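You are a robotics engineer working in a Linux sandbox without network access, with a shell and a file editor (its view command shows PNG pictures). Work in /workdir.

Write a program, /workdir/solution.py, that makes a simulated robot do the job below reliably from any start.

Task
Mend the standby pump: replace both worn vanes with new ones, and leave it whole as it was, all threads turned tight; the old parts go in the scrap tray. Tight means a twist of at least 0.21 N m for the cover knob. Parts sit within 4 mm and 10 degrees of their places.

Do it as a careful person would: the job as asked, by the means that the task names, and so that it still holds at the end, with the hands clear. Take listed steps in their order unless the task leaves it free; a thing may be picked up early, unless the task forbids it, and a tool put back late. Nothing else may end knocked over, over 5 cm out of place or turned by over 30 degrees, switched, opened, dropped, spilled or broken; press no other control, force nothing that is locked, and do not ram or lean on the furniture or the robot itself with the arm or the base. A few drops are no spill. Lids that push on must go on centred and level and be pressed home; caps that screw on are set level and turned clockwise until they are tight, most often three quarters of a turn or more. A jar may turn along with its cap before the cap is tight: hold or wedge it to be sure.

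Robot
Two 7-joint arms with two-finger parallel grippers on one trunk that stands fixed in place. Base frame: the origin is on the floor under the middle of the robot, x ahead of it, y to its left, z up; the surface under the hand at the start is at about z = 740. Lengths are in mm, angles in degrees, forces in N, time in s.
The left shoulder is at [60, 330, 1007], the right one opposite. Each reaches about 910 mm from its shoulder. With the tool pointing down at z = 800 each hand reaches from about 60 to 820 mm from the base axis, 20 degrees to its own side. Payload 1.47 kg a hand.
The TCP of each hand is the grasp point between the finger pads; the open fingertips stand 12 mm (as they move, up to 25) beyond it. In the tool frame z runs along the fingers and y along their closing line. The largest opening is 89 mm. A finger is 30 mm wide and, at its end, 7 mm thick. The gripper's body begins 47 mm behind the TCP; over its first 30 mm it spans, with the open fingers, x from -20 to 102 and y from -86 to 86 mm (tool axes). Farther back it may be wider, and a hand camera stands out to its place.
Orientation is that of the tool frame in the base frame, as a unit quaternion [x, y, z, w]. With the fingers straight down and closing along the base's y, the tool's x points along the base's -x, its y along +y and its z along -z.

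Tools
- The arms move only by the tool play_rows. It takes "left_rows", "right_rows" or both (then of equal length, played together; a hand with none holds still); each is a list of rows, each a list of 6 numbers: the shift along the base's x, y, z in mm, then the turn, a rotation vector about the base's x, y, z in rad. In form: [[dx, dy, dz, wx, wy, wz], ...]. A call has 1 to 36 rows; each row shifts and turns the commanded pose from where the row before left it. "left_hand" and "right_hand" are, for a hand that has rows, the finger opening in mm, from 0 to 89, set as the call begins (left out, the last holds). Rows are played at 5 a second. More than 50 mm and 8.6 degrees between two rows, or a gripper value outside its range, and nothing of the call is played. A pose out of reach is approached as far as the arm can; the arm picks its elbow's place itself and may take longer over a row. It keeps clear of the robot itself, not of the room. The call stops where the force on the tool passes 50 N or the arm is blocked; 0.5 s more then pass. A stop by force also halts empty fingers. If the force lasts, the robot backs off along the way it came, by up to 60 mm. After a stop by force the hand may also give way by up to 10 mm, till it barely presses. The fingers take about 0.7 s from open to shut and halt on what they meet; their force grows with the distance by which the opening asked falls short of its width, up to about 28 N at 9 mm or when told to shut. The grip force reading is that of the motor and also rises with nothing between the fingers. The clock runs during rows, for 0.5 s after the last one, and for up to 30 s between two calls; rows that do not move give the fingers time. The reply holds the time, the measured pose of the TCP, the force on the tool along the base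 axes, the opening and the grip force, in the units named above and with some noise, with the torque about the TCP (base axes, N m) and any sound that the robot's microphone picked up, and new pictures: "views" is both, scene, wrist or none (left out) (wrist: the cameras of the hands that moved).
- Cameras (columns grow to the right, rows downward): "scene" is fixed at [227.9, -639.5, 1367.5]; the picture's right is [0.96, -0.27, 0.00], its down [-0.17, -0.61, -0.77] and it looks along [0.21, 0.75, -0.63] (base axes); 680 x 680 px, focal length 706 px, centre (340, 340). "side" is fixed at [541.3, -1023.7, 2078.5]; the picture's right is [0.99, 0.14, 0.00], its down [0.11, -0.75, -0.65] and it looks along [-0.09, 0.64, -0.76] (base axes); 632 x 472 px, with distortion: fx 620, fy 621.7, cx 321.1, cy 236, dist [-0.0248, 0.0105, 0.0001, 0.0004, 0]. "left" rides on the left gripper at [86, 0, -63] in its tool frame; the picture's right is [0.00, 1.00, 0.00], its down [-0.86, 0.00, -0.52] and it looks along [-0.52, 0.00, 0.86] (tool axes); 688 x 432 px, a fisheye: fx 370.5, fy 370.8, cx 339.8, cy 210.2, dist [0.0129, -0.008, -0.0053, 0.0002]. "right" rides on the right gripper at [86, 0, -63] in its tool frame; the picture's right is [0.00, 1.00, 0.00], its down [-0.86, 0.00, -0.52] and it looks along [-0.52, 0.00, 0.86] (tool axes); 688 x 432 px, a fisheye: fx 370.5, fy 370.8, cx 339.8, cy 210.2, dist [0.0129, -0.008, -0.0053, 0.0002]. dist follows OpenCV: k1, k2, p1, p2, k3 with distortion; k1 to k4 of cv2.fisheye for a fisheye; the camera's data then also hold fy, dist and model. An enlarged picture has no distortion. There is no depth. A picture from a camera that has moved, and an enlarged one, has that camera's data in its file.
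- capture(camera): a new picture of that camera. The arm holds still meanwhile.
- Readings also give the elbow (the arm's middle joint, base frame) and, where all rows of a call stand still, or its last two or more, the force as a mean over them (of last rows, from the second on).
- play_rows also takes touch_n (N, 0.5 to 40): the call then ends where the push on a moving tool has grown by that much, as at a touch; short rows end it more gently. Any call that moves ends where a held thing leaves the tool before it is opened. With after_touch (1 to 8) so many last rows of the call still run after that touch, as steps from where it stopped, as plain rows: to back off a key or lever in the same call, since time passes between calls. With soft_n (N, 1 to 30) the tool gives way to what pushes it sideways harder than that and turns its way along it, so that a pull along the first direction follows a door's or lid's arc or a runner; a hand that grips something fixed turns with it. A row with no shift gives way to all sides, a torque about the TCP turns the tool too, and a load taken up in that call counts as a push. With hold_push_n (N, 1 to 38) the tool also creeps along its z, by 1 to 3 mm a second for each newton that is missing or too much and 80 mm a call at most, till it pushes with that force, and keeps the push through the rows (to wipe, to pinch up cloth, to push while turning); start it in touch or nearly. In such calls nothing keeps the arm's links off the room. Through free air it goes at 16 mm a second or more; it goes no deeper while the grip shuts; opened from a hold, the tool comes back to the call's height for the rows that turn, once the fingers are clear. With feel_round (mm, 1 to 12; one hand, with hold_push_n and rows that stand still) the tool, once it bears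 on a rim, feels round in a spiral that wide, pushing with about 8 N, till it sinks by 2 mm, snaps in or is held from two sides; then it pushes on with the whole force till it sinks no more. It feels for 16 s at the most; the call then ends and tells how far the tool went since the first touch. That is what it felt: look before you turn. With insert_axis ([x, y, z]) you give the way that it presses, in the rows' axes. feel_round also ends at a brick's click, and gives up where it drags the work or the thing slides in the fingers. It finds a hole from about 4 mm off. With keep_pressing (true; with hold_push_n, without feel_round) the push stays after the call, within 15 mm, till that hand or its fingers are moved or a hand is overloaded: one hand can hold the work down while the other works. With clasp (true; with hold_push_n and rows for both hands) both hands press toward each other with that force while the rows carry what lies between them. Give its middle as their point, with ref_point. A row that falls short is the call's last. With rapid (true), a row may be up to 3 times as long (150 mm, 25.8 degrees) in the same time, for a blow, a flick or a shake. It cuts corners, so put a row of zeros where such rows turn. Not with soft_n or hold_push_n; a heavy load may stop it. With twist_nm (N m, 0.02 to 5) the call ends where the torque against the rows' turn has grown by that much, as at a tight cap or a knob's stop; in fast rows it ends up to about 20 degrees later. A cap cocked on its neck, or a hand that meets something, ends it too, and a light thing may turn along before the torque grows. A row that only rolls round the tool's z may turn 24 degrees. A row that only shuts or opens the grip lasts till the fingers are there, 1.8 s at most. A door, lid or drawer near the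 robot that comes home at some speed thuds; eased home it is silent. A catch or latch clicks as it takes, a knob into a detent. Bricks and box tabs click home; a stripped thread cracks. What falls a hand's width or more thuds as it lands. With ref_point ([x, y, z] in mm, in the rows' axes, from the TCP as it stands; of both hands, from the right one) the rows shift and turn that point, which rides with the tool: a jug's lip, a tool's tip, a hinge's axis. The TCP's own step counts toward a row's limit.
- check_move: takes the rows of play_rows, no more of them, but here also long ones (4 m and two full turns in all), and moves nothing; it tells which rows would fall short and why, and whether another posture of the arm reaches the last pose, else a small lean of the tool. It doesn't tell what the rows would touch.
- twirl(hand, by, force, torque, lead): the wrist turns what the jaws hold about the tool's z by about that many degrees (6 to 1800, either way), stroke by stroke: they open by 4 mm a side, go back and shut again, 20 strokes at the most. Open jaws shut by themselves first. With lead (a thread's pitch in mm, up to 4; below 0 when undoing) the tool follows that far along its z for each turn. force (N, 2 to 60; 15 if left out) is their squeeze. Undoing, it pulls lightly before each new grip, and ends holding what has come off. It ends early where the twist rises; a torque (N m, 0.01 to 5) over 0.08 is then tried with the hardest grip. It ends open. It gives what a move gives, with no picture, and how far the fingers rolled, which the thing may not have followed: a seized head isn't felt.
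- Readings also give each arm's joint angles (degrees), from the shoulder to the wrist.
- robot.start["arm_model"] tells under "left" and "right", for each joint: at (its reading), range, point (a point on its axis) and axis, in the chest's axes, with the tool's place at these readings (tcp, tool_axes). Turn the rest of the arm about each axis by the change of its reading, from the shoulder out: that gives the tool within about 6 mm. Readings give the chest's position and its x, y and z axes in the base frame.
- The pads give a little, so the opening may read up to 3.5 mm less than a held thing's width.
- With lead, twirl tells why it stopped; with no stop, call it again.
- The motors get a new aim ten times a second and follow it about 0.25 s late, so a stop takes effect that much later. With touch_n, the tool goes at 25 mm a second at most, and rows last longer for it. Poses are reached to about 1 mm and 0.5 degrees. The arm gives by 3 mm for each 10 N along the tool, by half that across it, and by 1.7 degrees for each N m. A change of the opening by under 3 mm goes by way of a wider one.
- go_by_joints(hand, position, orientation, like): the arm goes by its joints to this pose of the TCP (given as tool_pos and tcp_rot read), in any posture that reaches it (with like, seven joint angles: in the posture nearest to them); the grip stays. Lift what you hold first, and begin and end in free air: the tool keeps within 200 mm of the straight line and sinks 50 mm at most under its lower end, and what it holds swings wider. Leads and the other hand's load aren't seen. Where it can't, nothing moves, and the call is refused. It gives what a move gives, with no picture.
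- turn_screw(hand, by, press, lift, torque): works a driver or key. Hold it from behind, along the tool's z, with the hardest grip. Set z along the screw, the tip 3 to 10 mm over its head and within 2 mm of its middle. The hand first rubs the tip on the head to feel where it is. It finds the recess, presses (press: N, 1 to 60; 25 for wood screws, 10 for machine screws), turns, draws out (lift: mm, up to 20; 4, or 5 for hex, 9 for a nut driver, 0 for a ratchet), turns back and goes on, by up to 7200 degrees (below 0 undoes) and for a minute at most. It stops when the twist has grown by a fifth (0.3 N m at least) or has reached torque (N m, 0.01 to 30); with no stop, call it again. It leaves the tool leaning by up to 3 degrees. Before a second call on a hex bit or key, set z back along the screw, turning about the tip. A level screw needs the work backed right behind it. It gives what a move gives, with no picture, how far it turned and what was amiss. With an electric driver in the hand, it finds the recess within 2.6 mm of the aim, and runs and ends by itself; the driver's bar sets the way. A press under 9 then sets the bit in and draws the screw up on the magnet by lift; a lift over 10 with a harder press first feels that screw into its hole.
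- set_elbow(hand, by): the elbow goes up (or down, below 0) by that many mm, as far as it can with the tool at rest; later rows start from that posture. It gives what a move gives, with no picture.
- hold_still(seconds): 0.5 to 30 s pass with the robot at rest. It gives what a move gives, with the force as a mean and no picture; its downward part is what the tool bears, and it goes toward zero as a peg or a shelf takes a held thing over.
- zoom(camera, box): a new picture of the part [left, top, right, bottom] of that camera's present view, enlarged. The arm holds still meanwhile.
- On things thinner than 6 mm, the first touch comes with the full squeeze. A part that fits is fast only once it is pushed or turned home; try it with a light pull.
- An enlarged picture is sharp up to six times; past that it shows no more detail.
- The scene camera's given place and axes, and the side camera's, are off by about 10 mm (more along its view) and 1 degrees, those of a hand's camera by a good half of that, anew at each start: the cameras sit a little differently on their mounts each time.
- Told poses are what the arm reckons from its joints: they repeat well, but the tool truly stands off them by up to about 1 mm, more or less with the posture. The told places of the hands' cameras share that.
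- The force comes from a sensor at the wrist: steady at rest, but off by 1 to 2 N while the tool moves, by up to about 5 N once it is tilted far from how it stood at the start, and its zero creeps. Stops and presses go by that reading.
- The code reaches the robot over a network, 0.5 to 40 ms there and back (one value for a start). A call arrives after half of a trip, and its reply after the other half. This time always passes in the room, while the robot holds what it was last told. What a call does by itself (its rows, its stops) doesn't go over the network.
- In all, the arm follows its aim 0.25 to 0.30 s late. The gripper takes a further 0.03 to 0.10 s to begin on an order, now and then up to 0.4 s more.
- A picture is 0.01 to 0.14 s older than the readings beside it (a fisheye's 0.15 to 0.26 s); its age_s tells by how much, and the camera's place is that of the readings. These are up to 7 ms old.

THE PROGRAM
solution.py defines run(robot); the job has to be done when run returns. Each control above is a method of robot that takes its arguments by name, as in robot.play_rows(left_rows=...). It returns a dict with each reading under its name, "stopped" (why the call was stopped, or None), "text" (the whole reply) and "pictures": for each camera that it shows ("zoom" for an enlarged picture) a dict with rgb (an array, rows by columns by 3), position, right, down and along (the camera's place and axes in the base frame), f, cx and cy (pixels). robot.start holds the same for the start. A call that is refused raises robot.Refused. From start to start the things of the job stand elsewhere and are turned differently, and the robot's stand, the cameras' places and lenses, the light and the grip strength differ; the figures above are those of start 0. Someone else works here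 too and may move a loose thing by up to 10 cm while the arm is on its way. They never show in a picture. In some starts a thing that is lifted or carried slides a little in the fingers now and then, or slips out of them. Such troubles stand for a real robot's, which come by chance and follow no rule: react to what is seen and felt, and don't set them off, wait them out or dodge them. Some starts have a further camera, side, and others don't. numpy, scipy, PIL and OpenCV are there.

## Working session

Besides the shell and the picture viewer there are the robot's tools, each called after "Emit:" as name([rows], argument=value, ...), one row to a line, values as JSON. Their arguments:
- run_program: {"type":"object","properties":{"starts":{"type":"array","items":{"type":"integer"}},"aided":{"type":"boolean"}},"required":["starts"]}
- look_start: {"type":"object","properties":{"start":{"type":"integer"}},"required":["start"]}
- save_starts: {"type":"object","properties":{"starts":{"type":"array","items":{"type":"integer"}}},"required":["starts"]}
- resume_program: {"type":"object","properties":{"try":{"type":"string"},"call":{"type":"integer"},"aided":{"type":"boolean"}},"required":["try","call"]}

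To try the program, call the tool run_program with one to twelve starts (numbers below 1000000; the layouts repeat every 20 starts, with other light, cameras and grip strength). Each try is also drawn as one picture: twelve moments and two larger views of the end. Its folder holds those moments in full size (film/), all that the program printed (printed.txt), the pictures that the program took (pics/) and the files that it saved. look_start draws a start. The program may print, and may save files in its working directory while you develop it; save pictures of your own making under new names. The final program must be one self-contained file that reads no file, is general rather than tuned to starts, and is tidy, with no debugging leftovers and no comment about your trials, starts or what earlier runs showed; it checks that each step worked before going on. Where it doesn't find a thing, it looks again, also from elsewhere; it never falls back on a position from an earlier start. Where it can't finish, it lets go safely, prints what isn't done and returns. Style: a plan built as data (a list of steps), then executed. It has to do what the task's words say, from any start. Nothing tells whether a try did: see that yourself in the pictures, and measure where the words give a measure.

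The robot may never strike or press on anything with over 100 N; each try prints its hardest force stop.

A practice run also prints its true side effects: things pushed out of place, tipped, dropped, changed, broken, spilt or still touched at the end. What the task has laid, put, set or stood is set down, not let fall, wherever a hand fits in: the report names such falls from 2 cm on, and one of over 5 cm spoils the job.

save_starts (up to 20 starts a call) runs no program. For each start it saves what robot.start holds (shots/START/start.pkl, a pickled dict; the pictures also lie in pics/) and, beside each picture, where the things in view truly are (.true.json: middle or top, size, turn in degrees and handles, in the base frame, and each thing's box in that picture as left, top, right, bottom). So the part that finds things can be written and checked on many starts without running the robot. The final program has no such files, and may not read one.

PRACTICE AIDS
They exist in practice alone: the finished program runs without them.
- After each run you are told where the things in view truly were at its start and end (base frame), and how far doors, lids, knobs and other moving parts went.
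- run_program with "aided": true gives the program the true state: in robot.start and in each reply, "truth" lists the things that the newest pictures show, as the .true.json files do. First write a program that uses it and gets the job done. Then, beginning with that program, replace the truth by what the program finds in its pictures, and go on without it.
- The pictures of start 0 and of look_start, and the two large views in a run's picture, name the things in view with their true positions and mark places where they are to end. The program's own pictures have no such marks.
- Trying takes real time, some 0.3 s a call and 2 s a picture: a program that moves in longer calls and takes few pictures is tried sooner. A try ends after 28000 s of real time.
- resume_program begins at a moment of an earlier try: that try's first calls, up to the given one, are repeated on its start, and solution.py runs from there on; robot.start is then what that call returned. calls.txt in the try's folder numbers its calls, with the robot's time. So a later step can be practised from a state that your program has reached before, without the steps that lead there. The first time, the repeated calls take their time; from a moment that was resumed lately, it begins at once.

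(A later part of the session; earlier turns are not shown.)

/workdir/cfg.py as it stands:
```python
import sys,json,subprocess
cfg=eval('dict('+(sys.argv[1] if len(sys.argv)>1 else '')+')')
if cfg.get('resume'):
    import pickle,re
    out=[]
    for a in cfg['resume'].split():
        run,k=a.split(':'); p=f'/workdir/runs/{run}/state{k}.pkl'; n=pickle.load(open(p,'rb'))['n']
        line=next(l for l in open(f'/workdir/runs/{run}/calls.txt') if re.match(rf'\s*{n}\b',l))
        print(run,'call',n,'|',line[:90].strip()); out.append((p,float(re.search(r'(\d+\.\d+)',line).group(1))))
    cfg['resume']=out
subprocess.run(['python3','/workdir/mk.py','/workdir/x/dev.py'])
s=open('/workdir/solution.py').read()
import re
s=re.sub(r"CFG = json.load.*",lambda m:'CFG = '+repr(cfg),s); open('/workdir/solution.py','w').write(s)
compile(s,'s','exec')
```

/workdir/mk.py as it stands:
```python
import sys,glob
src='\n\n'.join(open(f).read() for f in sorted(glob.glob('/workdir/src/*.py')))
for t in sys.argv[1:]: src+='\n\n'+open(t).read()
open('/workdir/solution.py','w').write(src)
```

```bash
cd /workdir; cat src/60_moves.py
```

```text
# ---------------------------------------------------------------- picking and placing

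HOVER = frame((0, 0, -36))
SPARE_PLACES = [(110, 200, 0), (95, 270, 0), (-135, 0, 0), (-135, 170, 0), (-135, -170, 0)]
NUDGES = [frame(), *(frame(1.3 * heading(a)) for a in range(0, 360, 60)),
          *(frame(2.6 * heading(a)) for a in range(15, 360, 30))]

Goal = namedtuple("Goal", "pose cost", defaults=(0,))
Move = namedtuple("Move", "arm grip opening goal")


def pinches(part, terrain):
    """The grips by which a part can be had as it lies, upright or leaning, with the fingers clear of the ground."""
    handle = part.kind.handle.surface(1)
    centre = carry(part.pose, part.kind.handle.centre)
    for closing in (s * c for c in part.kind.closings for s in (1, -1)):
        across, depths = part.pose[:3, :3] @ closing, handle @ closing
        if abs(across[2]) > 0.6:
            continue
        face, width = carry(part.pose, handle[depths > depths.max() - 0.6]), np.ptp(depths)
        along = unit(across * across[2] - UP)
        upright = frame(centre)
        upright[:3, :3] = np.array([np.cross(across, along), across, along]).T
        tip = fingertip(width)
        for lean, shift in itertools.product(range(-55, 56, 11), range(-20, 21, 8)):
            pose = upright @ frame(turn=(0, lean, 0)) @ frame((shift, 0, 12 - tip))
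            lack = 0.7 - terrain.gap(carry(pose, skin_of_fingers(round(width) + 4)))
            pose = pose @ frame((0, 0, max(lack, 0) / pose[2, 2]))
            x, _, z = carry(inv(pose), face).T
            pinched = np.sum((abs(x) < 15) & (z < tip) & (z > tip - 42))
            if pinched >= 8:
                yield Grip(inv(part.pose) @ pose, width, 1000 / np.sqrt(pinched) + 300 * abs(across[2]))


def has_room(terrain, pose, width, opening, margin=1):
    """Whether the hand is clear of the ground in a pose, both open and shut to the width."""
    return all(terrain.gap(carry(pose, hand_points(o)), margin) > 0 for o in (round(width), opening))


def pierces(part, grip_pose, opening):
    points = carry(grip_pose, hand_points(opening))
    return any(solid.depth(points).max() > 0 for solid in part.kind.shell)


def plan_move(bench, part, grips, goals, arms):
    """The cheapest way of gripping a part that also serves to bring it to one of the goals, or None."""
    terrain, overall, held = bench.terrain(part), bench.terrain(), bench.holder_of(part)
    if held:
        arms, grips = [arm for arm in arms if arm is held], [Grip(inv(held.hold), held.width, 0)]

    def opening_for(grip):
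        pose = part.pose @ grip.pose
        return next((o for o in (round(grip.width + 15), round(grip.width + 8)) if held or (
            has_room(terrain, pose, grip.width, o) and has_room(overall, pose @ HOVER, o, o) and not pierces(part, grip.pose, o))), None)

    grips = list(filter(opening_for, grips))
    if not (arms and grips and goals):
        return None
    goal_poses, goal_costs = np.array([goal.pose for goal in goals]), np.array([goal.cost for goal in goals])

    def costs_for(grip):
        start, ends = part.pose @ grip.pose, goal_poses @ grip.pose
        fixed = grip.cost + goal_costs + 20 * norm(ends[:, :3, :3] - start[:3, :3], axis=(1, 2)) + 80 * part.misses * bench.random.random()
        return [fixed + arm.strain(ends) + (0 if held else arm.strain(start)) + 100 * (arm is not arms[0]) for arm in arms]

    @functools.lru_cache(None)
    def pick_reached(g, arm):
        return bool(held) or arm.reaches(part.pose @ grips[g].pose @ HOVER, part.pose @ grips[g].pose)

    openings, costs, refusals = list(map(opening_for, grips)), np.array(list(map(costs_for, grips)), np.float32), 0
    for index in np.argsort(costs, axis=None)[:min(np.isfinite(costs).sum(), 20000)]:
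        g, a, k = np.unravel_index(index, costs.shape)
        start, end = part.pose @ grips[g].pose, goals[k].pose @ grips[g].pose
        if has_room(terrain, end, grips[g].width, openings[g]) and arms[a].stays_open(start, end) and pick_reached(g, arms[a]):
            if arms[a].reaches(*[raised(start, 40)] * (not held), raised(end, 40), end):
                return Move(arms[a], grips[g], openings[g], goals[k].pose)
            refusals += 1
            if refusals > 40:
                break
    return None


def back_out(arm):
    arm.shift(arm.pose[:3, :3] @ place_of(HOVER), 60)


def reach_for(bench, part, arm, grip, opening):
    """Brings the open fingers round a part, after a last look at it from just above."""
    bench.use(arm).travel(part.pose @ grip.pose @ HOVER, bench.terrain(), opening)
    if not bench.confirm(part, arm.look(part.points)):
        raise Trouble(f"the {part.name} is not where it was")
    part.note_seat()
    pose = part.pose @ grip.pose
    grounded = bench.terrain(part).gap(carry(pose, hand_points(round(grip.width)))) < 3
    arm.move(pose @ HOVER, 30)
    touched = arm.feel(pose @ frame((0, 0, 6 * grounded)), 3, 12 if grounded else 20)
    if touched and carry(inv(pose), arm.place)[2] < -4 - 2 * grounded:
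        back_out(arm)
        part.known = False
        raise Trouble(f"the fingers met something on their way to the {part.name}")


def pick(bench, part, move):
    arm, width = move.arm, move.grip.width
    part.misses += 1
    reach_for(bench, part, arm, move.grip, move.opening)
    arm.set_opening(0)
    if not 0.6 * width < arm.opening < width + 3:
        arm.set_opening(move.opening)
        back_out(arm)
        part.known = False
        raise Trouble(f"the fingers missed the {part.name}")
    part.fallen, part.misses = False, 0
    arm.take(part, width)
    lift(bench, arm)


def clearance(bench, arm, pose):
    """How far the load has to rise from a pose, with the hand, to be clear of all round it."""
    points = carry(pose @ inv(arm.hold), arm.points())
    return max(arm.leeway - bench.terrain().gap(points, 4), 0)


def lift(bench, arm):
    """Raises the load clear; where it sticks, the hand gives way sideways."""
    clear = raised(arm.pose, clearance(bench, arm, arm.load.pose))
    if arm.feel(clear, 12, 25) and arm.move(clear, 15, soft_n=3):
        raise Trouble(f"the {arm.load.name} is stuck")


def hover(bench, arm, goal, least=0):
    """Carries the load to just over a goal."""
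    arm.travel(raised(goal, max(clearance(bench, arm, goal), least)) @ inv(arm.hold), bench.terrain())


def gauge_load(bench, arm, views=None):
    """Sees how the load now sits in the fingers, in which it may have slid."""
    part = arm.load
    views = views or [arm.look(part.points)]
    pinch = arm.pose @ frame((0, 0, fingertip(arm.width) - 8))
    spreads = (1.5, 0.5, 2, 0.6, 3, 1.5) if len(views) == 1 else (3, 1, 3, 0.6, 6, 0.4)
    downward, fits = unit(pinch[:3, 1] * pinch[2, 1] - UP), []
    for slide in range(0, 30, 4):
        if slide < 10 or all(fit.support < LIKELY for fit in fits):
            fits.append(refit(part.kind, frame(slide * downward) @ part.pose, views, bench.bodies(), spreads, axes=pinch))
    fit = fits[np.argmax([fit.support - 0.03 * k for k, fit in enumerate(fits)])]
    if fit.support > FAINT:
        part.pose = fit.pose
        arm.take(part, arm.width)


def height_over(arm, goal):
    return (arm.load.middle - carry(goal, arm.load.kind.middle))[2]


def lower(arm, goal, force=4, beyond=6):
    """Lowers the load toward a goal till it meets something; tells how far over the goal it then is."""
    arm.feel(raised(goal, -beyond) @ inv(arm.hold), force)
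    return height_over(arm, goal)


def align(arm, goal):
    """Sets the load right over a goal, at its present height."""
    arm.feel(raised(goal, height_over(arm, goal)) @ inv(arm.hold), 12, 25)


def sink(arm, goal, nudges):
    """Lowers the load into a seat. Where it catches, it is eased off and tried a little to the side."""
    deepest, tries = np.inf, [goal]
    while tries:
        aim = tries.pop(0)
        align(arm, aim)
        height = lower(arm, aim)
        if height < 6:
            return
        if height < deepest - 4:
            deepest, tries = height, [aim @ nudge for nudge in nudges]
        arm.shift(3 * UP)
    arm.load.misses += 1
    raise Trouble(f"the {arm.load.name} does not go down into its seat")


def release(arm, goal, opening):
    """Lets go of the load, which has come to rest at the goal's height."""
    arm.load.pose, arm.load.misses = raised(arm.load.pose, -height_over(arm, goal)), 0
    arm.load = None
    arm.set_opening(opening)
    back_out(arm)


def leave(bench, arm, goal, opening):
    """Lets go of the load, and looks whether it has stayed."""
    part = arm.load
    release(arm, goal, opening)
    bench.confirm(part, arm.look(part.points), (2, 2, 1.5, 1.5, 1.5, 3))


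def set_down(bench, arm, goal, opening):
    """Stands the load on the bench. One that touches too early may hang lower than was seen, and is taken to."""
    part = arm.load
    hover(bench, arm, goal, 28)
    gauge_load(bench, arm)
    align(arm, goal)
    height = lower(arm, goal, 3, 40)
    if not -35 < height < 10:
        bench.rule_out(part.points)
        part.pose = raised(part.pose, -max(height, 0))
        arm.take(part, arm.width)
        lift(bench, arm)
        raise Trouble(f"there is no level ground under the {part.name}")
    leave(bench, arm, goal, opening)


def spare_goals(bench, part, wishes, stances, arm, margin=16):
    """Poses in which a part can rest on bare bench in an arm's reach, each as near to a wished place as there is room.

    The first wish is the dearest."""
    terrain, goals = bench.free_ground(part), []
    places = terrain.places(np.s_[0:2 * terrain.HALF:4, 0:2 * terrain.HALF:4], terrain.level)
    taken, in_reach = np.uint8(terrain.under(places, margin) > terrain.level + 1), abs(arm.distance_to(places) - 470) < 170
    nearest_first = [np.argsort(norm(places - wish, axis=-1), axis=None) for wish in wishes]
    for (up, cost), turn in itertools.product(stances, range(0, 360, 30)):
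        pose = part.kind.resting(up, np.zeros(3), bearing(bench.pump[:, 0]) + turn)
        half = int(part.kind.size / 8) + 1
        footprint = np.zeros((2 * half + 1,) * 2, np.uint8)
        footprint[tuple(np.round(carry(pose, part.kind.skin).T[:2] / 4).astype(int) + half)] = 1
        free = (in_reach & (cv2.dilate(taken, footprint) == 0)).ravel()
        for order in nearest_first if free.any() else []:
            place = places.reshape(-1, 3)[order[free[order].argmax()]]
            goals.append(Goal(frame(place) @ pose, cost + 0.4 * norm(place - wishes[0])))
    return goals


def carry_over(bench, part, grips, goals, arms, place):
    """Picks a part up by one of the grips and places it at one of the goals, if there is a way; tells whether there was."""
    move = plan_move(bench, part, grips, goals, arms)
    if move:
        if not move.arm.load:
            pick(bench, part, move)
        place(bench, move.arm, move.goal, move.opening)
    return bool(move)


def all_grips(bench, part):
    """Every grip on a part as it lies. The empty hands make room, so that either arm can be tried."""
    bench.park(*(arm for arm in bench.arms if not arm.load))
    return [*part.kind.grips, *part.kind.spare_grips, *pinches(part, bench.terrain(part))]


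def regrasp(bench, part, arm):
    """Stands up a part that an arm cannot work with as it lies, or else lays it down anew; tells whether there was a way."""
    kind, grips, terrain = part.kind, all_grips(bench, part), bench.terrain(part)
    upright = [(up, cost) for up, cost in kind.stances if not cost] + [(up, 400) for up in kind.topples]
    righting = [grip for grip in grips if min(angle_between(-grip.pose[:3, 2], up) for up, _ in upright) < 61]
    wishes = [np.array([*part.middle[:2], bench.pump[2, 3]]), *carry(bench.pump, SPARE_PLACES)]

    def goals(stances, penalty):
        spares = spare_goals(bench, part, wishes, stances, arm, max(16, round(66 - kind.size / 2)))
        return [Goal(pose, cost + penalty(pose)) for pose, cost in spares if part.astray(pose) > 8]

    def awkwardness(pose):
        """How hard it would be to stand the part up from a pose; chance keeps it from going to and fro."""
        strains = arm.strain(pose @ np.reshape([grip.pose for grip in righting], (-1, 4, 4)))
        free = (strains[g] for g in np.argsort(strains)[:min(np.isfinite(strains).sum(), 20)]
                if has_room(terrain, pose @ righting[g].pose, righting[g].width, round(righting[g].width + 15), 8))
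        return 3 * next(free, 700) + 100 * bench.random.random()

    return (carry_over(bench, part, grips, goals(upright, lambda pose: 0), bench.arms, set_down)
            or carry_over(bench, part, grips, goals(kind.stances, awkwardness), bench.arms, set_down))


def ways_out(bench, part, terrain):
    """The shifts along which a part is free to slide, first those that end on the most open ground."""
    points, shifts = part.points, []
    floor = min(terrain.gap(points, -1), 0) - 1.5
    for way in WAYS:
        path = np.arange(5, 96, 5)[:, None] * way
        shifts += list(path[np.logical_and.accumulate(terrain.gap(points + path[:, None], -1) > floor)][3::3])
    disc = part.middle + np.array([radius * way for radius in range(10, 61, 10) for way in WAYS])

    def cost(shift):
        steps = abs(terrain.under(disc + shift) - terrain.under(part.middle + shift))
        return np.minimum(steps, 25).mean() + 0.03 * norm(shift) + bench.random.random()

    return sorted(shifts, key=cost)


def presses(bench, part, terrain):
    """Pairs of an arm and a pose in which its shut fingers bear on a part and on nothing else, the best first."""
    relief, found = Terrain(place_of(bench.pump), [(part.kind.solids, part.pose)]), []
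    spots = [part.middle, *(part.middle + 0.7 * (bench.random.permutation(part.points)[:24] - part.middle))]
    for yaw, swing in itertools.product(range(0, 360, 30), ((0, 0), (0, 22), (0, -22), (18, 0), (-18, 0))):
        tips = carry(tool((0, 0, 0), yaw, swing), skin_of_fingers(0))
        lowest = tips[tips[:, 2] < tips[:, 2].min() + 0.5].mean(0)
        for spot in spots:
            pose = tool(spot - lowest, yaw, swing)
            pose = raised(pose, -relief.gap(tips + spot - lowest))
            if terrain.gap(carry(pose, hand_points(0)), 2) > 2.5:
                found += [(arm.strain(pose) + 5 * norm((spot - part.middle)[:2]) + 0.2 * arm.distance_to(spot), arm, pose)
                          for arm in bench.arms]
    return [(arm, pose) for cost, arm, pose in sorted(found, key=lambda f: f[0]) if np.isfinite(cost)]


def drag(bench, part):
    """Bears on a part with shut fingers and slides it toward open ground, if there is a way; tells whether there was."""
    if bench.holder_of(part):
        return False
    bench.park(*bench.arms)
    terrain = bench.terrain(part)
    ways = ((shift, arm, pose) for shift, (arm, pose) in itertools.product(ways_out(bench, part, terrain), presses(bench, part, terrain)[:300])
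            if all(terrain.gap(carry(frame(share * shift) @ pose, hand_points(0)), 2) > 1 for share in np.linspace(1, 0.1, 8)))
    for shift, arm, pose in itertools.islice(ways, 60):
        if arm.reaches(raised(pose, 30), pose, frame(shift) @ pose):
            arm.travel(raised(pose, 30), bench.terrain(), 0)
            part.known, part.misses = False, 0
            if arm.feel(raised(pose, -6), 3):
                arm.move(frame(shift) @ pose_at(arm.aimed), 20, hold_push_n=6, soft_n=12)
                part.pose = frame(shift) @ part.pose
            arm.shift(30 * UP, 60)
            return True
    return False


def bring(bench, part, arrived, goals, place, arms, any_grip=False):
    """Gets a part to where arrived() holds: goals() lists the poses to aim for and place puts it into one.

    A part that has fallen there is picked up and set down anew, unless the fingers keep missing it."""
    ways = [lambda: part.misses > 1 and (regrasp(bench, part, arms[0]) if bench.holder_of(part) else drag(bench, part)),
            lambda: carry_over(bench, part, part.kind.grips, goals(), arms, place),
            lambda: carry_over(bench, part, all_grips(bench, part)[:None if any_grip else len(part.kind.grips)], goals(), arms, place),
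            lambda: regrasp(bench, part, arms[0]),
            lambda: drag(bench, part)]
    for _ in range(6):
        if not part.known:
            bench.locate(part)
        if not bench.holder_of(part) and arrived() and (not part.fallen or part.misses > 3):
            return
        bench.unwind()
        if not any(way() for way in ways):
            part.known, part.misses = bool(bench.holder_of(part)), part.misses + 2
            raise Trouble(f"the {part.name} lies where the fingers cannot get at it", 2)
    raise Trouble(f"the {part.name} does not stay where it is put")
```

```bash
cd /workdir; cat src/70_job.py; cat x/dev.py
```

```text
# ---------------------------------------------------------------- the steps of the job

# Yaw, pitch and distance of the views from which a hand's camera is calibrated on the pump.
CALIBRATION = [(30, 0, 225), (80, 35, 235), (130, 0, 320), (180, 0, 205), (225, 35, 240), (270, -12, 240)]
KNOB_SEATS = {"left": frame(STUD_PLACES[0] + EAR_TOP * UP), "right": frame(STUD_PLACES[1] + EAR_TOP * UP)}
COVER_SEAT = frame(RIM * UP)
TIGHT = 0.35
VANE_NAMES = ("first", "second")


def pump_sightings(bench):
    """Rough poses of the pump: from the fixed cameras and the hands as they stand, then from other lookouts."""
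    pictures = [bench.robot.capture(camera=name)["pictures"][name] for name in bench.robot.start["pictures"]]
    poses = [pose for picture in pictures for pose in knob_pairs(View(picture), BENCH_HEIGHT)]
    yield from sorted(poses, key=lambda p: -sum(norm(place_of(p) - place_of(q)) < 40 for q in poses))
    for arm, y, yaw in itertools.product(bench.arms, (180, 20), (0, 180)):
        bench.use(arm).travel(tool((400, arm.sign * y, arm.home[2]), arm.sign * yaw), bench.terrain())
        yield from knob_pairs(arm.look(), BENCH_HEIGHT)


def calibrate(bench, arm):
    """Fits the pump and the hand camera's mount to pictures from all round it, which are returned.

    The pictures tell heights least well, so the bench keeps its given height if they nearly agree with it."""
    terrain, views = bench.terrain(), []
    arm.mount = frame()
    for yaw, pitch, distance in CALIBRATION:
        bench.use(arm).travel(arm.viewpoint(carry(bench.pump, 80 * UP), arm.sign * yaw, pitch, distance), terrain)
        views.append(arm.look())
    ring = carry(bench.pump, [radius * way for radius in (140, 180, 220) for way in WAYS])
    arm.bench = main_colour(views, ring, bench.bodies())
    for view in views:
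        view.bench = arm.bench
    knobs = [Piece(KNOB, seat, RED) for seat in KNOB_SEATS.values()]
    fit = fit_edges(views, knobs, bench.pump, (12, 12, 10, 0.01, 0.01, 3), (20, 12, 7, 4, 2.5), mount_spreads=(7, 7, 15, 1, 1, 1))
    fit = fit_edges(views, [*knobs, Piece(COVER, COVER_SEAT, VIOLET)], fit.pose, (10, 10, 10, 0.01, 0.01, 3), (2.5, 1.5, 1),
                    mount_spreads=(6, 6, 6, 1, 1, 1))
    lack = BENCH_HEIGHT - fit.pose[2, 3]
    lack *= abs(lack) < 4.5
    arm.mount = inv(views[0].told) @ raised(views[0].pose, lack)
    for view in views:
        view.mount = arm.mount
    return fit._replace(pose=raised(fit.pose, lack)), views


def set_pump(bench, pose):
    bench.pump = pose
    bench.add("cover", COVER_KIND, [pose @ COVER_SEAT])
    bench.add("rotor", FULL_ROTOR, [pose @ frame(ROTOR_PLACE)])
    for side, seat in KNOB_SEATS.items():
        bench.add(f"{side} knob", KNOB_KIND, [pose @ seat, raised(pose @ seat, THREAD_LENGTH)])


def find_pump(bench):
    for pose in pump_sightings(bench):
        set_pump(bench, pose)
        for arm in (bench.right, bench.left):
            fit, arm.first_views = calibrate(bench, arm)
            if fit.support < FAINT:
                break
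            set_pump(bench, fit.pose)
        else:
            bench.bare = bare_bench(bench.left.first_views + bench.right.first_views, bench.terrain())
            bench.extent = hull(bench.bare)
            return
    raise Trouble("the pump was not found")


def find_thing(bench, name, kind):
    part = bench.add(name, kind)
    if not any(bench.seek(part, arm.first_views, place_of(bench.pump), 420) for arm in bench.arms):
        bench.locate(part)


def find_new_vanes(bench):
    seats = [bench.parts["holder"].pose @ frame(place) for place in HOLDER_SLOTS]
    seats.sort(key=lambda seat: norm(place_of(seat) - place_of(bench.pump)))
    seats = [seat @ spin(180 * (seat[:3, 0] @ bench.pump[:3, 0] < 0)) for seat in seats]
    vanes = [bench.add(f"{name} new vane", NEW_VANE, [seat]) for name, seat in zip(VANE_NAMES, seats)]
    for vane in vanes:
        if not bench.examine(vane, vane.pose):
            bench.locate(vane)
    bench.remember(bench.left.first_views + bench.right.first_views)


def twirl(bench, arm, knob, by, stops=1, **options):
    """Turns a knob on its stud till the wrist has told of so many stops; the last is returned."""
    yaw = arm.mid_yaw + 120 * np.sign(by)
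    knob.pose = raised(knob.seats[0], knob.pose[2, 3] - knob.seats[0][2, 3])
    grip = KNOB_KIND.grips[0]._replace(pose=frame(KNOB_GRIP * UP, (yaw - bearing(knob.pose[:, 0])) * UP) @ DOWN)
    reach_for(bench, knob, arm, grip, 48)
    lowest = place_of(knob.seats[0]) + KNOB_GRIP * UP
    for _ in range(5 + stops):
        for _ in range(2):
            arm.move(tool(lowest + np.clip(arm.place[2] - lowest[2], 0, THREAD_LENGTH) * UP, yaw))
        stopped = arm.call("twirl", hand=arm.side, by=by, lead=float(np.sign(by) * THREAD_PITCH), **options)
        knob.pose = arm.pose @ inv(grip.pose)
        stops -= bool(stopped)
        if not stops:
            return stopped
    return ""


def on_stud(knob):
    return any(knob.astray(seat) < 5 for seat in knob.seats)


def unscrew(bench, side):
    knob, arm = bench.parts[f"{side} knob"], getattr(bench, side)
    if not knob.known:
        bench.locate(knob)
    if arm.load or not on_stud(knob):
        return
    if "come off" not in twirl(bench, arm, knob, -720, force=25):
        arm.set_opening(48)
        back_out(arm)
        knob.known = False
        raise Trouble(f"the {knob.name} has not come off")
    arm.take(knob, KNOB_KIND.grips[0].width)
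    lift(bench, arm)


def set_aside(bench, name, side, wish):
    part, arm = bench.parts[name], getattr(bench, side)

    def aside():
        return part.pose[2, 2] > 0.99 and part.pose[2, 3] < bench.pump[2, 3] + 4 and arm.distance_to(part.middle) < 660

    bring(bench, part, aside, lambda: spare_goals(bench, part, carry(bench.pump, [wish]), [(UP, 0)], arm), set_down, [arm])


def slot_seat(bench, rotor, angle):
    """The pose of a vane in the rotor's slot at an angle: its outer edge stands just off the bore."""
    slot = rotor @ spin(angle)
    ahead, beside, _ = carry(inv(slot), place_of(bench.pump))
    return slot @ frame((ahead + np.sqrt(BORE_RADIUS ** 2 - beside ** 2) - 16.3, 0, 0))


def vane_colours(bench, seat, views):
    """How black and how brown the top of a vane in this seat would look in the views."""
    top = carry(seat, [(x, y, 44) for x in range(-10, 11, 2) for y in (-1, 0, 1)])
    return np.array([np.mean([sample(view.likeness(colour), view.project(top)) for view in views]) for colour in (BLACK, BROWN)])


def rotor_views(bench):
    centre = bench.pump @ frame(ROTOR_PLACE)
    views = bench.views_of(carry(centre, 44 * UP), 160, carry(centre, drum(46, (15, 44)).corners))
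    if not views:
        raise Trouble("no hand can get a view of the rotor")
    return views


def inspect_rotor(bench):
    """Finds the rotor's slots, and tells the worn vanes, which are brown, from the sound black ones."""
    views, quarters = rotor_views(bench), range(0, 360, 90)
    rotor = max((bench.pump @ frame(ROTOR_PLACE, a * UP) for a in range(0, 90, 2)),
                key=lambda pose: sum(vane_colours(bench, slot_seat(bench, pose, a), views).max() for a in quarters))
    vanes = [Piece(VANE, inv(rotor) @ slot_seat(bench, rotor, a), None, True) for a in quarters]
    fit = fit_edges(views, [Piece(ROTOR, frame(), None, True), *vanes], rotor, (1.5, 1.5, 1, 0.01, 0.01, 3), (2.5, 1.5, 1, 0.7),
                    [(PUMP, bench.pump)])
    seats = [slot_seat(bench, fit.pose, a) for a in quarters]
    colours = [vane_colours(bench, seat, views) for seat in seats]
    worn = [seat for seat, (black, brown) in zip(seats, colours) if brown > max(black, 0.25)]
    if fit.support < FAINT or len(worn) != 2:
        raise Trouble(f"{len(worn)} worn vanes were seen in the rotor")
    bench.add("rotor", ROTOR_KIND, [fit.pose])
    for k, seat in enumerate(seats):
        bench.add(f"end of slot {k}", SLOT_END_KIND, [seat])
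    for k, seat in enumerate(seat for seat in seats if not any(seat is other for other in worn)):
        bench.add(f"{VANE_NAMES[k]} sound vane", NEW_VANE, [seat])
    for name, seat, other in zip(VANE_NAMES, worn, worn[::-1]):
        bench.add(f"{name} worn vane", WORN_VANE, [seat, other])
        bench.parts[f"{name} new vane"].seats[:0] = [seat, other]
    bench.remember(views)


def in_tray(bench, vane):
    return TRAY_ROOM.depth(carry(inv(bench.parts["tray"].pose), vane.middle)) > 0


def lay_in_tray(bench, arm, goal, opening):
    """Lays the held vane on the tray's floor. One that is held on end is leant over, to sink down flat."""
    vane, tray = arm.load, bench.parts["tray"]
    in_tray_frame = inv(tray.pose) @ goal
    arm.travel(raised(goal, 21 + arm.leeway) @ inv(arm.hold), bench.terrain())
    if not bench.confirm(tray, arm.look(), (3, 3, 0.1, 0.01, 0.01, 3)):
        raise Trouble("the tray is not where it was")
    goal = tray.pose @ in_tray_frame
    align(arm, goal)
    if lower(arm, goal, 3) > 12:
        lift(bench, arm)
        tray.known, vane.misses = False, vane.misses + 1
        raise Trouble("something is in the way in the tray")
    arm.load, vane.known, vane.misses = None, False, 0
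    arm.set_opening(opening + 6)
    back_out(arm)


def scrap(bench, name):
    vane, tray = bench.parts[name], bench.parts["tray"]

    def goals():
        if not tray.known:
            bench.locate(tray)
        terrain, poses = bench.terrain(vane), []
        for lean, side, yaw in itertools.product((20, 90, 160), (25, -25), (0, 180)):
            for up in ((0, s * np.sin(np.radians(lean)), np.cos(np.radians(lean))) for s in (1, -1)):
                poses.append(tray.pose @ WORN_VANE.resting(np.array(up), np.array([side, 0, TRAY_FLOOR]), yaw))
        return [Goal(pose, -50 * terrain.gap(carry(pose, WORN_VANE.skin), 8)) for pose in poses]

    if not tray.known:
        bench.locate(tray)
    bring(bench, vane, lambda: in_tray(bench, vane), goals, lay_in_tray, bench.arms, any_grip=True)


def lower_into_slot(bench, arm, goal, opening):
    """The hand's own camera sees the held vane edge on, so the other hand looks too; both views are pinned on the rotor."""
    vane, rotor = arm.load, bench.parts["rotor"]
    hover(bench, arm, goal)
    points = np.vstack([vane.points, rotor.points])
    views = [arm.look(points), *bench.side_views(arm, points)]
    for view in views:
        fit = fit_edges([view], [Piece(ROTOR, frame(), None, True)], rotor.pose, (2, 2, 0.05, 0.01, 0.01, 0.01), (4, 2.5, 1.5, 1),
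                        [*bench.bodies(rotor), (VANE, vane.pose)])
        if fit.support > FAINT:
            view.mount = inv(view.told) @ rotor.pose @ inv(fit.pose) @ view.pose
    gauge_load(bench, arm, views)
    outward = np.sign(goal[:3, 0] @ (place_of(goal) - place_of(rotor.pose)))
    steps = [(1, 0), (-1, 0), (0, 0.9), (0, -0.9), (2, 0), (-2, 0), (1.5, 1.5), (1.5, -1.5)]
    sink(arm, goal @ frame((0.4 * outward, 0, 0)), [frame((along * outward, across, 0)) for along, across in steps])
    release(arm, goal, opening)
    vane.known = bench.examine(vane, goal)


def fit_vane(bench, name):
    vane = bench.parts[name]
    seat = vane.seats[0]
    goals = [Goal(seat @ twin, 200 * bool(k)) for k, twin in enumerate(NEW_VANE.twins)]
    bring(bench, vane, lambda: vane.astray(seat) < 3.5, lambda: goals, lower_into_slot, [bench.left])


def check_rotor(bench):
    """Sees that a black vane is down in each of the four slots, and refits any that is not."""
    views = rotor_views(bench)
    vanes = [part for part in bench.parts.values() if part.kind is NEW_VANE]
    for vane in vanes:
        fit = refit(NEW_VANE, vane.seats[0], views, bench.bodies(vane), (2, 2, 2, 2, 2, 2), (3, 1.5, 1))
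        vane.pose, vane.known = fit.pose, fit.support > LIKELY
    for vane in vanes:
        fit_vane(bench, vane.name)


def lower_over_studs(bench, arm, goal, opening):
    hover(bench, arm, goal)
    gauge_load(bench, arm)
    turns = [spin(0.8), spin(-0.8)] * (arm.load.kind is COVER_KIND)
    sink(arm, goal, [*NUDGES[:7], *turns, *NUDGES[7:]])
    leave(bench, arm, goal, opening)


def fit_cover(bench):
    cover = bench.parts["cover"]
    bring(bench, cover, lambda: cover.astray(cover.seats[0]) < 3, lambda: [Goal(cover.seats[0])], lower_over_studs, [bench.left])


def tighten(bench, side):
    knob, arm = bench.parts[f"{side} knob"], getattr(bench, side)
    goals = [Goal(knob.seats[1] @ twin) for twin in KNOB_KIND.twins]
    bring(bench, knob, lambda: on_stud(knob), lambda: goals, lower_over_studs, [arm])
    stopped = twirl(bench, arm, knob, 720, stops=2, torque=TIGHT)
    back_out(arm)
    if "rose to the torque" not in stopped:
        knob.known = False
        raise Trouble(f"the {knob.name} has not come tight")
    knob.pose = knob.seats[0]
    if not bench.confirm(knob, arm.look(knob.points), (1, 1, 3, 0.1, 0.1, 0.1)) or knob.astray(knob.seats[0]) > 3.5:
        twirl(bench, arm, knob, -90, force=60)
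        raise Trouble(f"the {knob.name} is tight before it is down")


def check_tray(bench):
    tray = bench.parts["tray"]
    if not bench.examine(tray, tray.pose):
        bench.locate(tray)
    for name in VANE_NAMES:
        vane = bench.parts[f"{name} worn vane"]
        vane.known = in_tray(bench, vane) and bench.examine(vane, vane.pose)
        scrap(bench, vane.name)


def clear_hands(bench):
    for arm in bench.arms:
        if arm.load:
            lift(bench, arm)
            if not regrasp(bench, arm.load, arm):
                raise Trouble(f"there is no room for the {arm.load.name}")
    bench.park(*bench.arms)


# ---------------------------------------------------------------- the plan

Step = namedtuple("Step", "text action arguments", defaults=((),))

PLAN = [
    Step("find the pump and calibrate the hand cameras on it", find_pump),
    Step("find the scrap tray", find_thing, ("tray", TRAY_KIND)),
    Step("find the vane holder", find_thing, ("holder", HOLDER_KIND)),
    Step("find the new vanes", find_new_vanes),
    Step("unscrew the left knob", unscrew, ("left",)),
    Step("set the left knob aside", set_aside, ("left knob", "left", (-75, 145, 0))),
    Step("unscrew the right knob", unscrew, ("right",)),
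    Step("set the right knob aside", set_aside, ("right knob", "right", (0, -145, 0))),
    Step("set the cover aside", set_aside, ("cover", "left", (125, 240, 0))),
    Step("find the worn vanes", inspect_rotor),
    Step("lay the first worn vane in the scrap tray", scrap, ("first worn vane",)),
    Step("lay the second worn vane in the scrap tray", scrap, ("second worn vane",)),
    Step("fit the first new vane", fit_vane, ("first new vane",)),
    Step("fit the second new vane", fit_vane, ("second new vane",)),
    Step("check the four vanes", check_rotor),
    Step("put the cover back", fit_cover),
    Step("screw the left knob tight", tighten, ("left",)),
    Step("screw the right knob tight", tighten, ("right",)),
    Step("check the scrap tray", check_tray),
    Step("take the hands clear", clear_hands),
]
TRIES = 14


def attempt(bench, step):
    """Carries out a step, again and again if need be; tells whether it worked."""
    tries = 0
    while tries < TRIES:
        try:
            step.action(bench, *step.arguments)
            return True
        except (Trouble, bench.robot.Refused) as trouble:
            print(f"trouble while trying to {step.text}: {trouble}")
            tries += getattr(trouble, "tries", 1)
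    return False


def run(robot):
    bench = Bench(robot)
    for index, step in enumerate(PLAN):
        if not attempt(bench, step):
            attempt(bench, PLAN[-1])
            print("Not done:", "; ".join(left.text for left in PLAN[index:-1] or [step]))
            return
    print("The pump is mended.")
# dev harness (never part of the final program)
import pickle, time, os, traceback, json
np.set_printoptions(precision=1, suppress=True, linewidth=220)
CFG = json.load(open('/workdir/x/cfg.json')) if os.path.exists('/workdir/x/cfg.json') else {}
_log = open('log.txt', 'w'); D = dict(n=0, truth=[], pic=0, views=[])
def log(*a): print(*a, file=_log, flush=True)
KINDS = dict(KNOB_KIND=KNOB_KIND, COVER_KIND=COVER_KIND, NEW_VANE=NEW_VANE, WORN_VANE=WORN_VANE, HOLDER_KIND=HOLDER_KIND, TRAY_KIND=TRAY_KIND, ROTOR_KIND=ROTOR_KIND, FULL_ROTOR=FULL_ROTOR, SLOT_END_KIND=SLOT_END_KIND)
TN = dict(KNOB_KIND='cover knob', COVER_KIND='pump cover', NEW_VANE='carbon vane', WORN_VANE='worn vane', TRAY_KIND='scrap tray')
def kname(k): return next(n for n, v in KINDS.items() if v is k)
def versus(kind, pose):
    if pose is None: return 'none'
    c = carry(pose, kind.middle); s = f'at {c} tilt {angle_between(pose[:3,2],UP):.1f} yaw {bearing(pose[:,0]):.1f}'
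    ts = [t for t in D['truth'] if t['name'] == TN.get(kname(kind)) and 'centre' in t]
    if ts:
        t = min(ts, key=lambda t: norm(c - t['centre'])); s += f" | err {c - t['centre']} true tilt {t['tilt']} yaw {t['yaw']}"
    return s
class Proxy:
    def __init__(s, robot): s._r = robot; s.start = robot.start; s.Refused = robot.Refused; D['truth'] = robot.start.get('truth', [])
    def __getattr__(s, name):
        def f(**kw):
            try: r = getattr(s._r, name)(**kw)
            except s._r.Refused as e: log('   REFUSED', name, e); raise
            D['n'] += 1
            if r.get('truth'): D['truth'] = r['truth']
            if name in ('check_move',):
                if 'short' in r['text']: log('   check_move:', r['text'][:150].replace('\n', ' '))
                return r
            if name in ('capture', 'zoom'): return r
            side = kw.get('hand') or ('left' if 'left_rows' in kw else 'right')
            if side + '_tool_pos' not in r: return r
            P = frame(r[side + '_tool_pos'], Rotation.from_quat(r[side + '_tcp_rot']).as_rotvec(degrees=True))
            o = {k: v for k, v in kw.items() if not k.endswith('rows') and k != 'hand'}
            extra = [l for l in r['text'].split('\n') if not l.startswith(('time', 'left', 'right', 'chest', 'stopped', 'strokes'))]
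            log(f"  #{D['n']} t{r['time']} {name if name!='play_rows' else len(kw[side+'_rows'])} {side[0]} {coordinates(P, 150 if side=='left' else -150)} F{np.array(r[side+'_ft_force'])} op{r[side+'_opening']}" + (f" J{np.round(r[side+'_joint angles']).astype(int)}" if len(kw.get(side+'_rows','x'*9))>8 else ''), o or '', r['stopped'] or '', *extra)
            return r
        return f
def _wrap(name, show):
    f = globals()[name]
    def g(*a, **k):
        t = time.time(); D['depth'] = D.get('depth', 0) + 1
        try: r = f(*a, **k)
        finally: D['depth'] -= 1
        if D['depth'] == 0: log(f'   {name}', show(r, *a, **k), f'({time.time()-t:.1f}s)')
        return r
    globals()[name] = g
def _fit(r, kind, *a, **k):
    if CFG.get('keep', True):
        vs = next(x for x in a if isinstance(x, list) and x and isinstance(x[0], View)); bodies = next((x for x in a if isinstance(x, list) and x and isinstance(x[0], tuple)), [])
        ids = []
        for v in vs:
            if not hasattr(v, 'id'):
                v.id = D['pic'] = D['pic'] + 1
                pickle.dump((v.picture, v.mount, v.bench, v.own[0][1], v.opening, D['truth']), open(f'view{v.id}.pkl', 'wb'))
            ids.append(v.id)
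        D['fit'] = D.get('fit', 0) + 1
        names = {id(PUMP): 'PUMP', **{id(k_.shell): n for n, k_ in KINDS.items()}}
        pickle.dump(dict(kind=kname(kind), pose=r.pose, views=ids, first=a[0] if isinstance(a[0], np.ndarray) else None, bodies=[(names[id(s)], p) for s, p in bodies], truth=D['truth'], support=r.support), open(f"fit{D['fit']}.pkl", 'wb'))
    return f"[{D.get('fit')}] {kname(kind)} sup {r.support:.2f} " + versus(kind, r.pose)
for n in ('refit', 'polish'): _wrap(n, _fit)
_wrap('fit_edges', lambda r, views, pieces, pose, *a, **k: f'sup {r.support:.2f} at {place_of(r.pose)} yaw {bearing(r.pose[:,0]):.2f} moved {place_of(r.pose)-place_of(pose)} mount {place_of(views[0].mount)}')
_wrap('plan_move', lambda r, bench, part, grips, goals, arms: f'{part.name} {len(grips)}x{len(goals)} -> ' + ('NONE' if r is None else f'{r.arm.side} w{r.grip.width:.0f} o{r.opening} c{r.grip.cost:.0f} pick {r.arm.aim(part.pose@r.grip.pose)} place {r.arm.aim(r.goal@r.grip.pose)}'))
_drag = drag
def drag(bench, part):
    t = time.time(); log('   DRAG', part.name, versus(part.kind, part.pose)); r = _drag(bench, part); log('   DRAG ->', r, versus(part.kind, part.pose), f'({time.time()-t:.1f}s)'); return r
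_look = Arm.look
def look(s, points=None):
    v = _look(s, points); v.opening = s.opening; return v
Arm.look = look
_lift = lift
def lift(bench, arm):
    """deliberate drops: cfg drop_p = chances for the successive picks of one step"""
    ps = D.get('chances') or [0]; p = ps.pop(0) * CFG.get('drop_w', {}).get(arm.load.name.split()[-1], 1); D['drop_at'] = None
    if D['rnd'].random() < p:
        D['drop_at'] = D['rnd'].uniform(40, 130) if D['rnd'].random() < CFG.get('natural', .7) else D['rnd'].uniform(10, 300)
    if D.get('forced'): D['drop_at'] = D['rnd'].uniform(*D.pop('forced'))
    return _lift(bench, arm)
_play = Arm.play
def play(s, states, opening=None, **o):
    if s.load and D.get('drop_at') is not None and opening is None:
        st = list(states); way = np.r_[0, np.cumsum(norm(np.diff(np.array(st)[:, :3], axis=0), axis=1))]
        if way[-1] > D['drop_at']:
            k = int(np.searchsorted(way, D['drop_at'])) - 1; D['drop_at'] = None
            stopped = k > 0 and _play(s, st[:k + 1], **o)
            if stopped: return stopped
            log('   DELIBERATE DROP', s.load.name, versus(s.load.kind, s.load.pose))
            rest = st[max(k, 0) + 3:]; st = st[max(k, 0):max(k, 0) + 3]; _play(s, st + st[-1:] * 2, round(s.width + 12)); _play(s, [s.aimed] * 5, 0); _play(s, [s.aimed] * 5, 0)
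            return _play(s, [s.aimed, *rest], **o) if rest else ''
        D['drop_at'] -= way[-1]
    return _play(s, states, opening, **o)
Arm.play = play
def measure(bench):
    for side in ('left', 'right'):
        knob, arm = bench.parts[f'{side} knob'], getattr(bench, side)
        grip = KNOB_KIND.grips[0]._replace(pose=frame(KNOB_GRIP * UP, (arm.mid_yaw - bearing(knob.pose[:, 0])) * UP) @ DOWN)
        reach_for(bench, knob, arm, grip, 48); z0 = arm.read('torque')[2]; arm.set_opening(0); arm.set_opening(0); out = []
        for k in range(12):
            arm.play([arm.aimed, *[arm.aimed + (0, 0, 0, -1.5, 0, 0)] * 3])
            t = [t for t in D['truth'] if t['name'] == 'cover knob']; t = min(t, key=lambda t: norm(knob.middle - t['centre']))['yaw'] if t else None
            out.append(f"{arm.state[3]:.1f}:{arm.read('torque')[2] - z0:.2f}:{t}")
            if abs(arm.read('torque')[2] - z0) > .42: break
        log('MEASURE', side, *out); arm.set_opening(48); back_out(arm)
    bench.park(*bench.arms)
SHELLS = {'PUMP': PUMP, **{n: k_.shell for n, k_ in KINDS.items()}}
def save(bench, i):
    names = {id(v): n for n, v in SHELLS.items()}
    for k, v in enumerate(bench.memories):
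        if not hasattr(v, 'file'):
            v.file = os.path.abspath(f'mem{k}.pkl')
            pickle.dump((v.picture, v.mount, v.bench, v.own[0][1], v.opening, [(names[id(s)], p) for s, p in v.own[1:]]), open(v.file, 'wb'))
    pickle.dump(dict(n=D['n'], step=i, pump=bench.pump, bare=bench.bare, memories=[os.path.basename(v.file) for v in bench.memories], mem_from=CFG.get('mem_from'), parts=[(p.name, kname(p.kind), p.seats, p.pose, p.known, p.fallen, p.misses) for p in bench.parts.values()],
        arms=[dict(mount=a.mount, bench=a.bench, load=a.load and a.load.name, hold=a.hold, width=a.width, home=a.home, first_pose=a.first_pose, pic=a.first_view.picture) for a in bench.arms]), open(f'state{i}.pkl', 'wb'))
def run(robot):
    robot = Proxy(robot); first = 0
    D['rnd'] = np.random.default_rng(CFG.get('seed', 0) + (int(np.sum(robot.start['pictures']['left']['rgb'], dtype=np.int64)) if robot.start.get('pictures', {}).get('left') else 0))
    if CFG.get('resume'):
        path = min(CFG['resume'], key=lambda c: abs(c[1] - robot.start['time']))[0]; S = pickle.load(open(path, 'rb')); first = S['step']; D['n'] = S['n']
        robot.start = dict(robot._r.hold_still(seconds=0.5)); D['n'] += 1; robot.start['pictures'] = {s: a['pic'] for s, a in zip(('left', 'right'), S['arms'])}
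    bench = Bench(robot)
    if CFG.get('resume'):
        bench.pump, bench.bare = S['pump'], S['bare']
        bench.extent = hull(bench.bare)
        for name in S['memories']:
            pic, mount, bc, hand, op, own = pickle.load(open(os.path.dirname(path) + '/' + name, 'rb'))
            v = View(pic, mount, bc, [(fingers(op), hand), *((SHELLS[n], p) for n, p in own)]); v.opening = op; bench.memories.append(v)
        for n, k, seats, pose, known, fallen, misses in S['parts']:
            p = bench.add(n, KINDS[k], seats); p.pose, p.known, p.fallen, p.misses = pose, known, fallen, misses
        for a, d in zip(bench.arms, S['arms']):
            a.mount, a.bench, a.hold, a.width, a.home, a.first_pose = (d[k] for k in ('mount', 'bench', 'hold', 'width', 'home', 'first_pose')); a.load = d['load'] and bench.parts[d['load']]
    t0 = time.time()
    for i, step in enumerate(PLAN):
        if i < first or i in CFG.get('skip', []): continue
        save(bench, i); log(f"STEP {i} {step.text}  call {D['n']} real {time.time()-t0:.0f}s")
        if i >= CFG.get('until', 99): break
        k = 0; D['chances'] = list(CFG.get('drop_p', [])); D['forced'] = CFG.get('drop_at', {}).get(i)
        while k < CFG.get('tries', TRIES) and time.time() - t0 < CFG.get('cap', 4200):
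            try: step.action(bench, *step.arguments); break
            except (Trouble, robot.Refused) as e: log('TROUBLE', e, f'(real {time.time()-t0:.0f}s)'); k += getattr(e, 'tries', 1)
            except Exception: log(traceback.format_exc()); print(traceback.format_exc()); save(bench, 100 + i); return
        else:
            save(bench, 100 + i); log('FAILED', step.text, 'call', D['n']); print('FAILED', step.text); return
    log('DONE', time.time() - t0); print('done')
    if CFG.get('measure'): measure(bench)
```

```bash
cd /workdir; cat t_bare4.py; python3 t_bare4.py 030_start400 030_start412 2>&1 | tail -5; ls -t v | head -3; df -h /workdir | tail -1; free -m
```

```text
from t_bare3 import *
ims=[]
for run in sys.argv[1:]:
    S,mem=mems(run); pump=S['pump']; B=[(PUMP,pump),(COVER,pump@COVER_SEAT)]; T=Terrain(place_of(pump),B)
    ring=carry(pump,[r*w for r in (140,180,220) for w in WAYS]); d=[]
    for vs in (mem[:6],mem[6:]):
        c=main_colour(vs,ring,B); d.append(vs[0].tones(c))
        for v in vs: v.bench=c
    bare=bare_bench(mem,T); print(run[-3:],*d,end=' | ')
    im=np.zeros((960,960,3),np.uint8); im[hull(bare)]=(60,60,60); im[bare]=(0,160,0); im[T.heights>741]//=2; im[T.heights>741]+=np.uint8([100,0,100])
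    im=cv2.resize(im[::-1,::-1],(240,240),interpolation=cv2.INTER_NEAREST)[20:210].copy(); cv2.putText(im,run[-3:],(2,185),0,.5,(255,255,255)); ims.append(im)
tile(ims,6)
400 [-0.  0.  0.] [0.   0.   0.01] | 412 [-0.04  0.1   0.01] [-0.08  0.12  0.01] | o.png
pose_029_start306_29.pkl
pose_029_start319_25.pkl
/dev/vda        252G   16G   66G  20% /
               total        used        free      shared  buff/cache   available
Mem:            3984         377        3250          13         601        3606
Swap:              0           0           0
```

View /workdir/v/o.png

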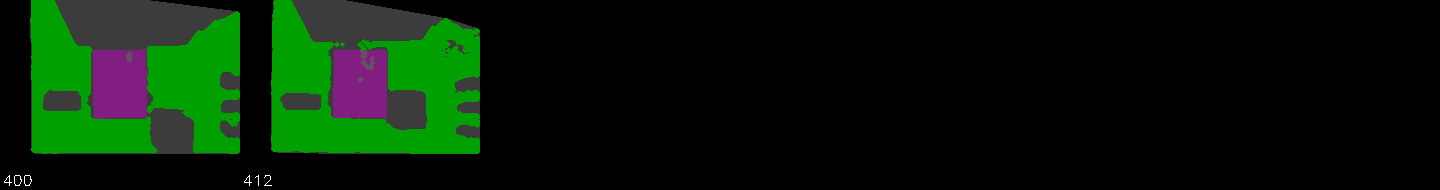

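```bash
cd /workdir; rm -rf src_bak7; cp -r src src_bak7; python3 cfg.py "tries=14,drop_p=[.25,.1],drop_w={'cover':1,'knob':1,'vane':1},natural=.8,seed=4,measure=True,cap=3600"
```

```text
(no output)
```

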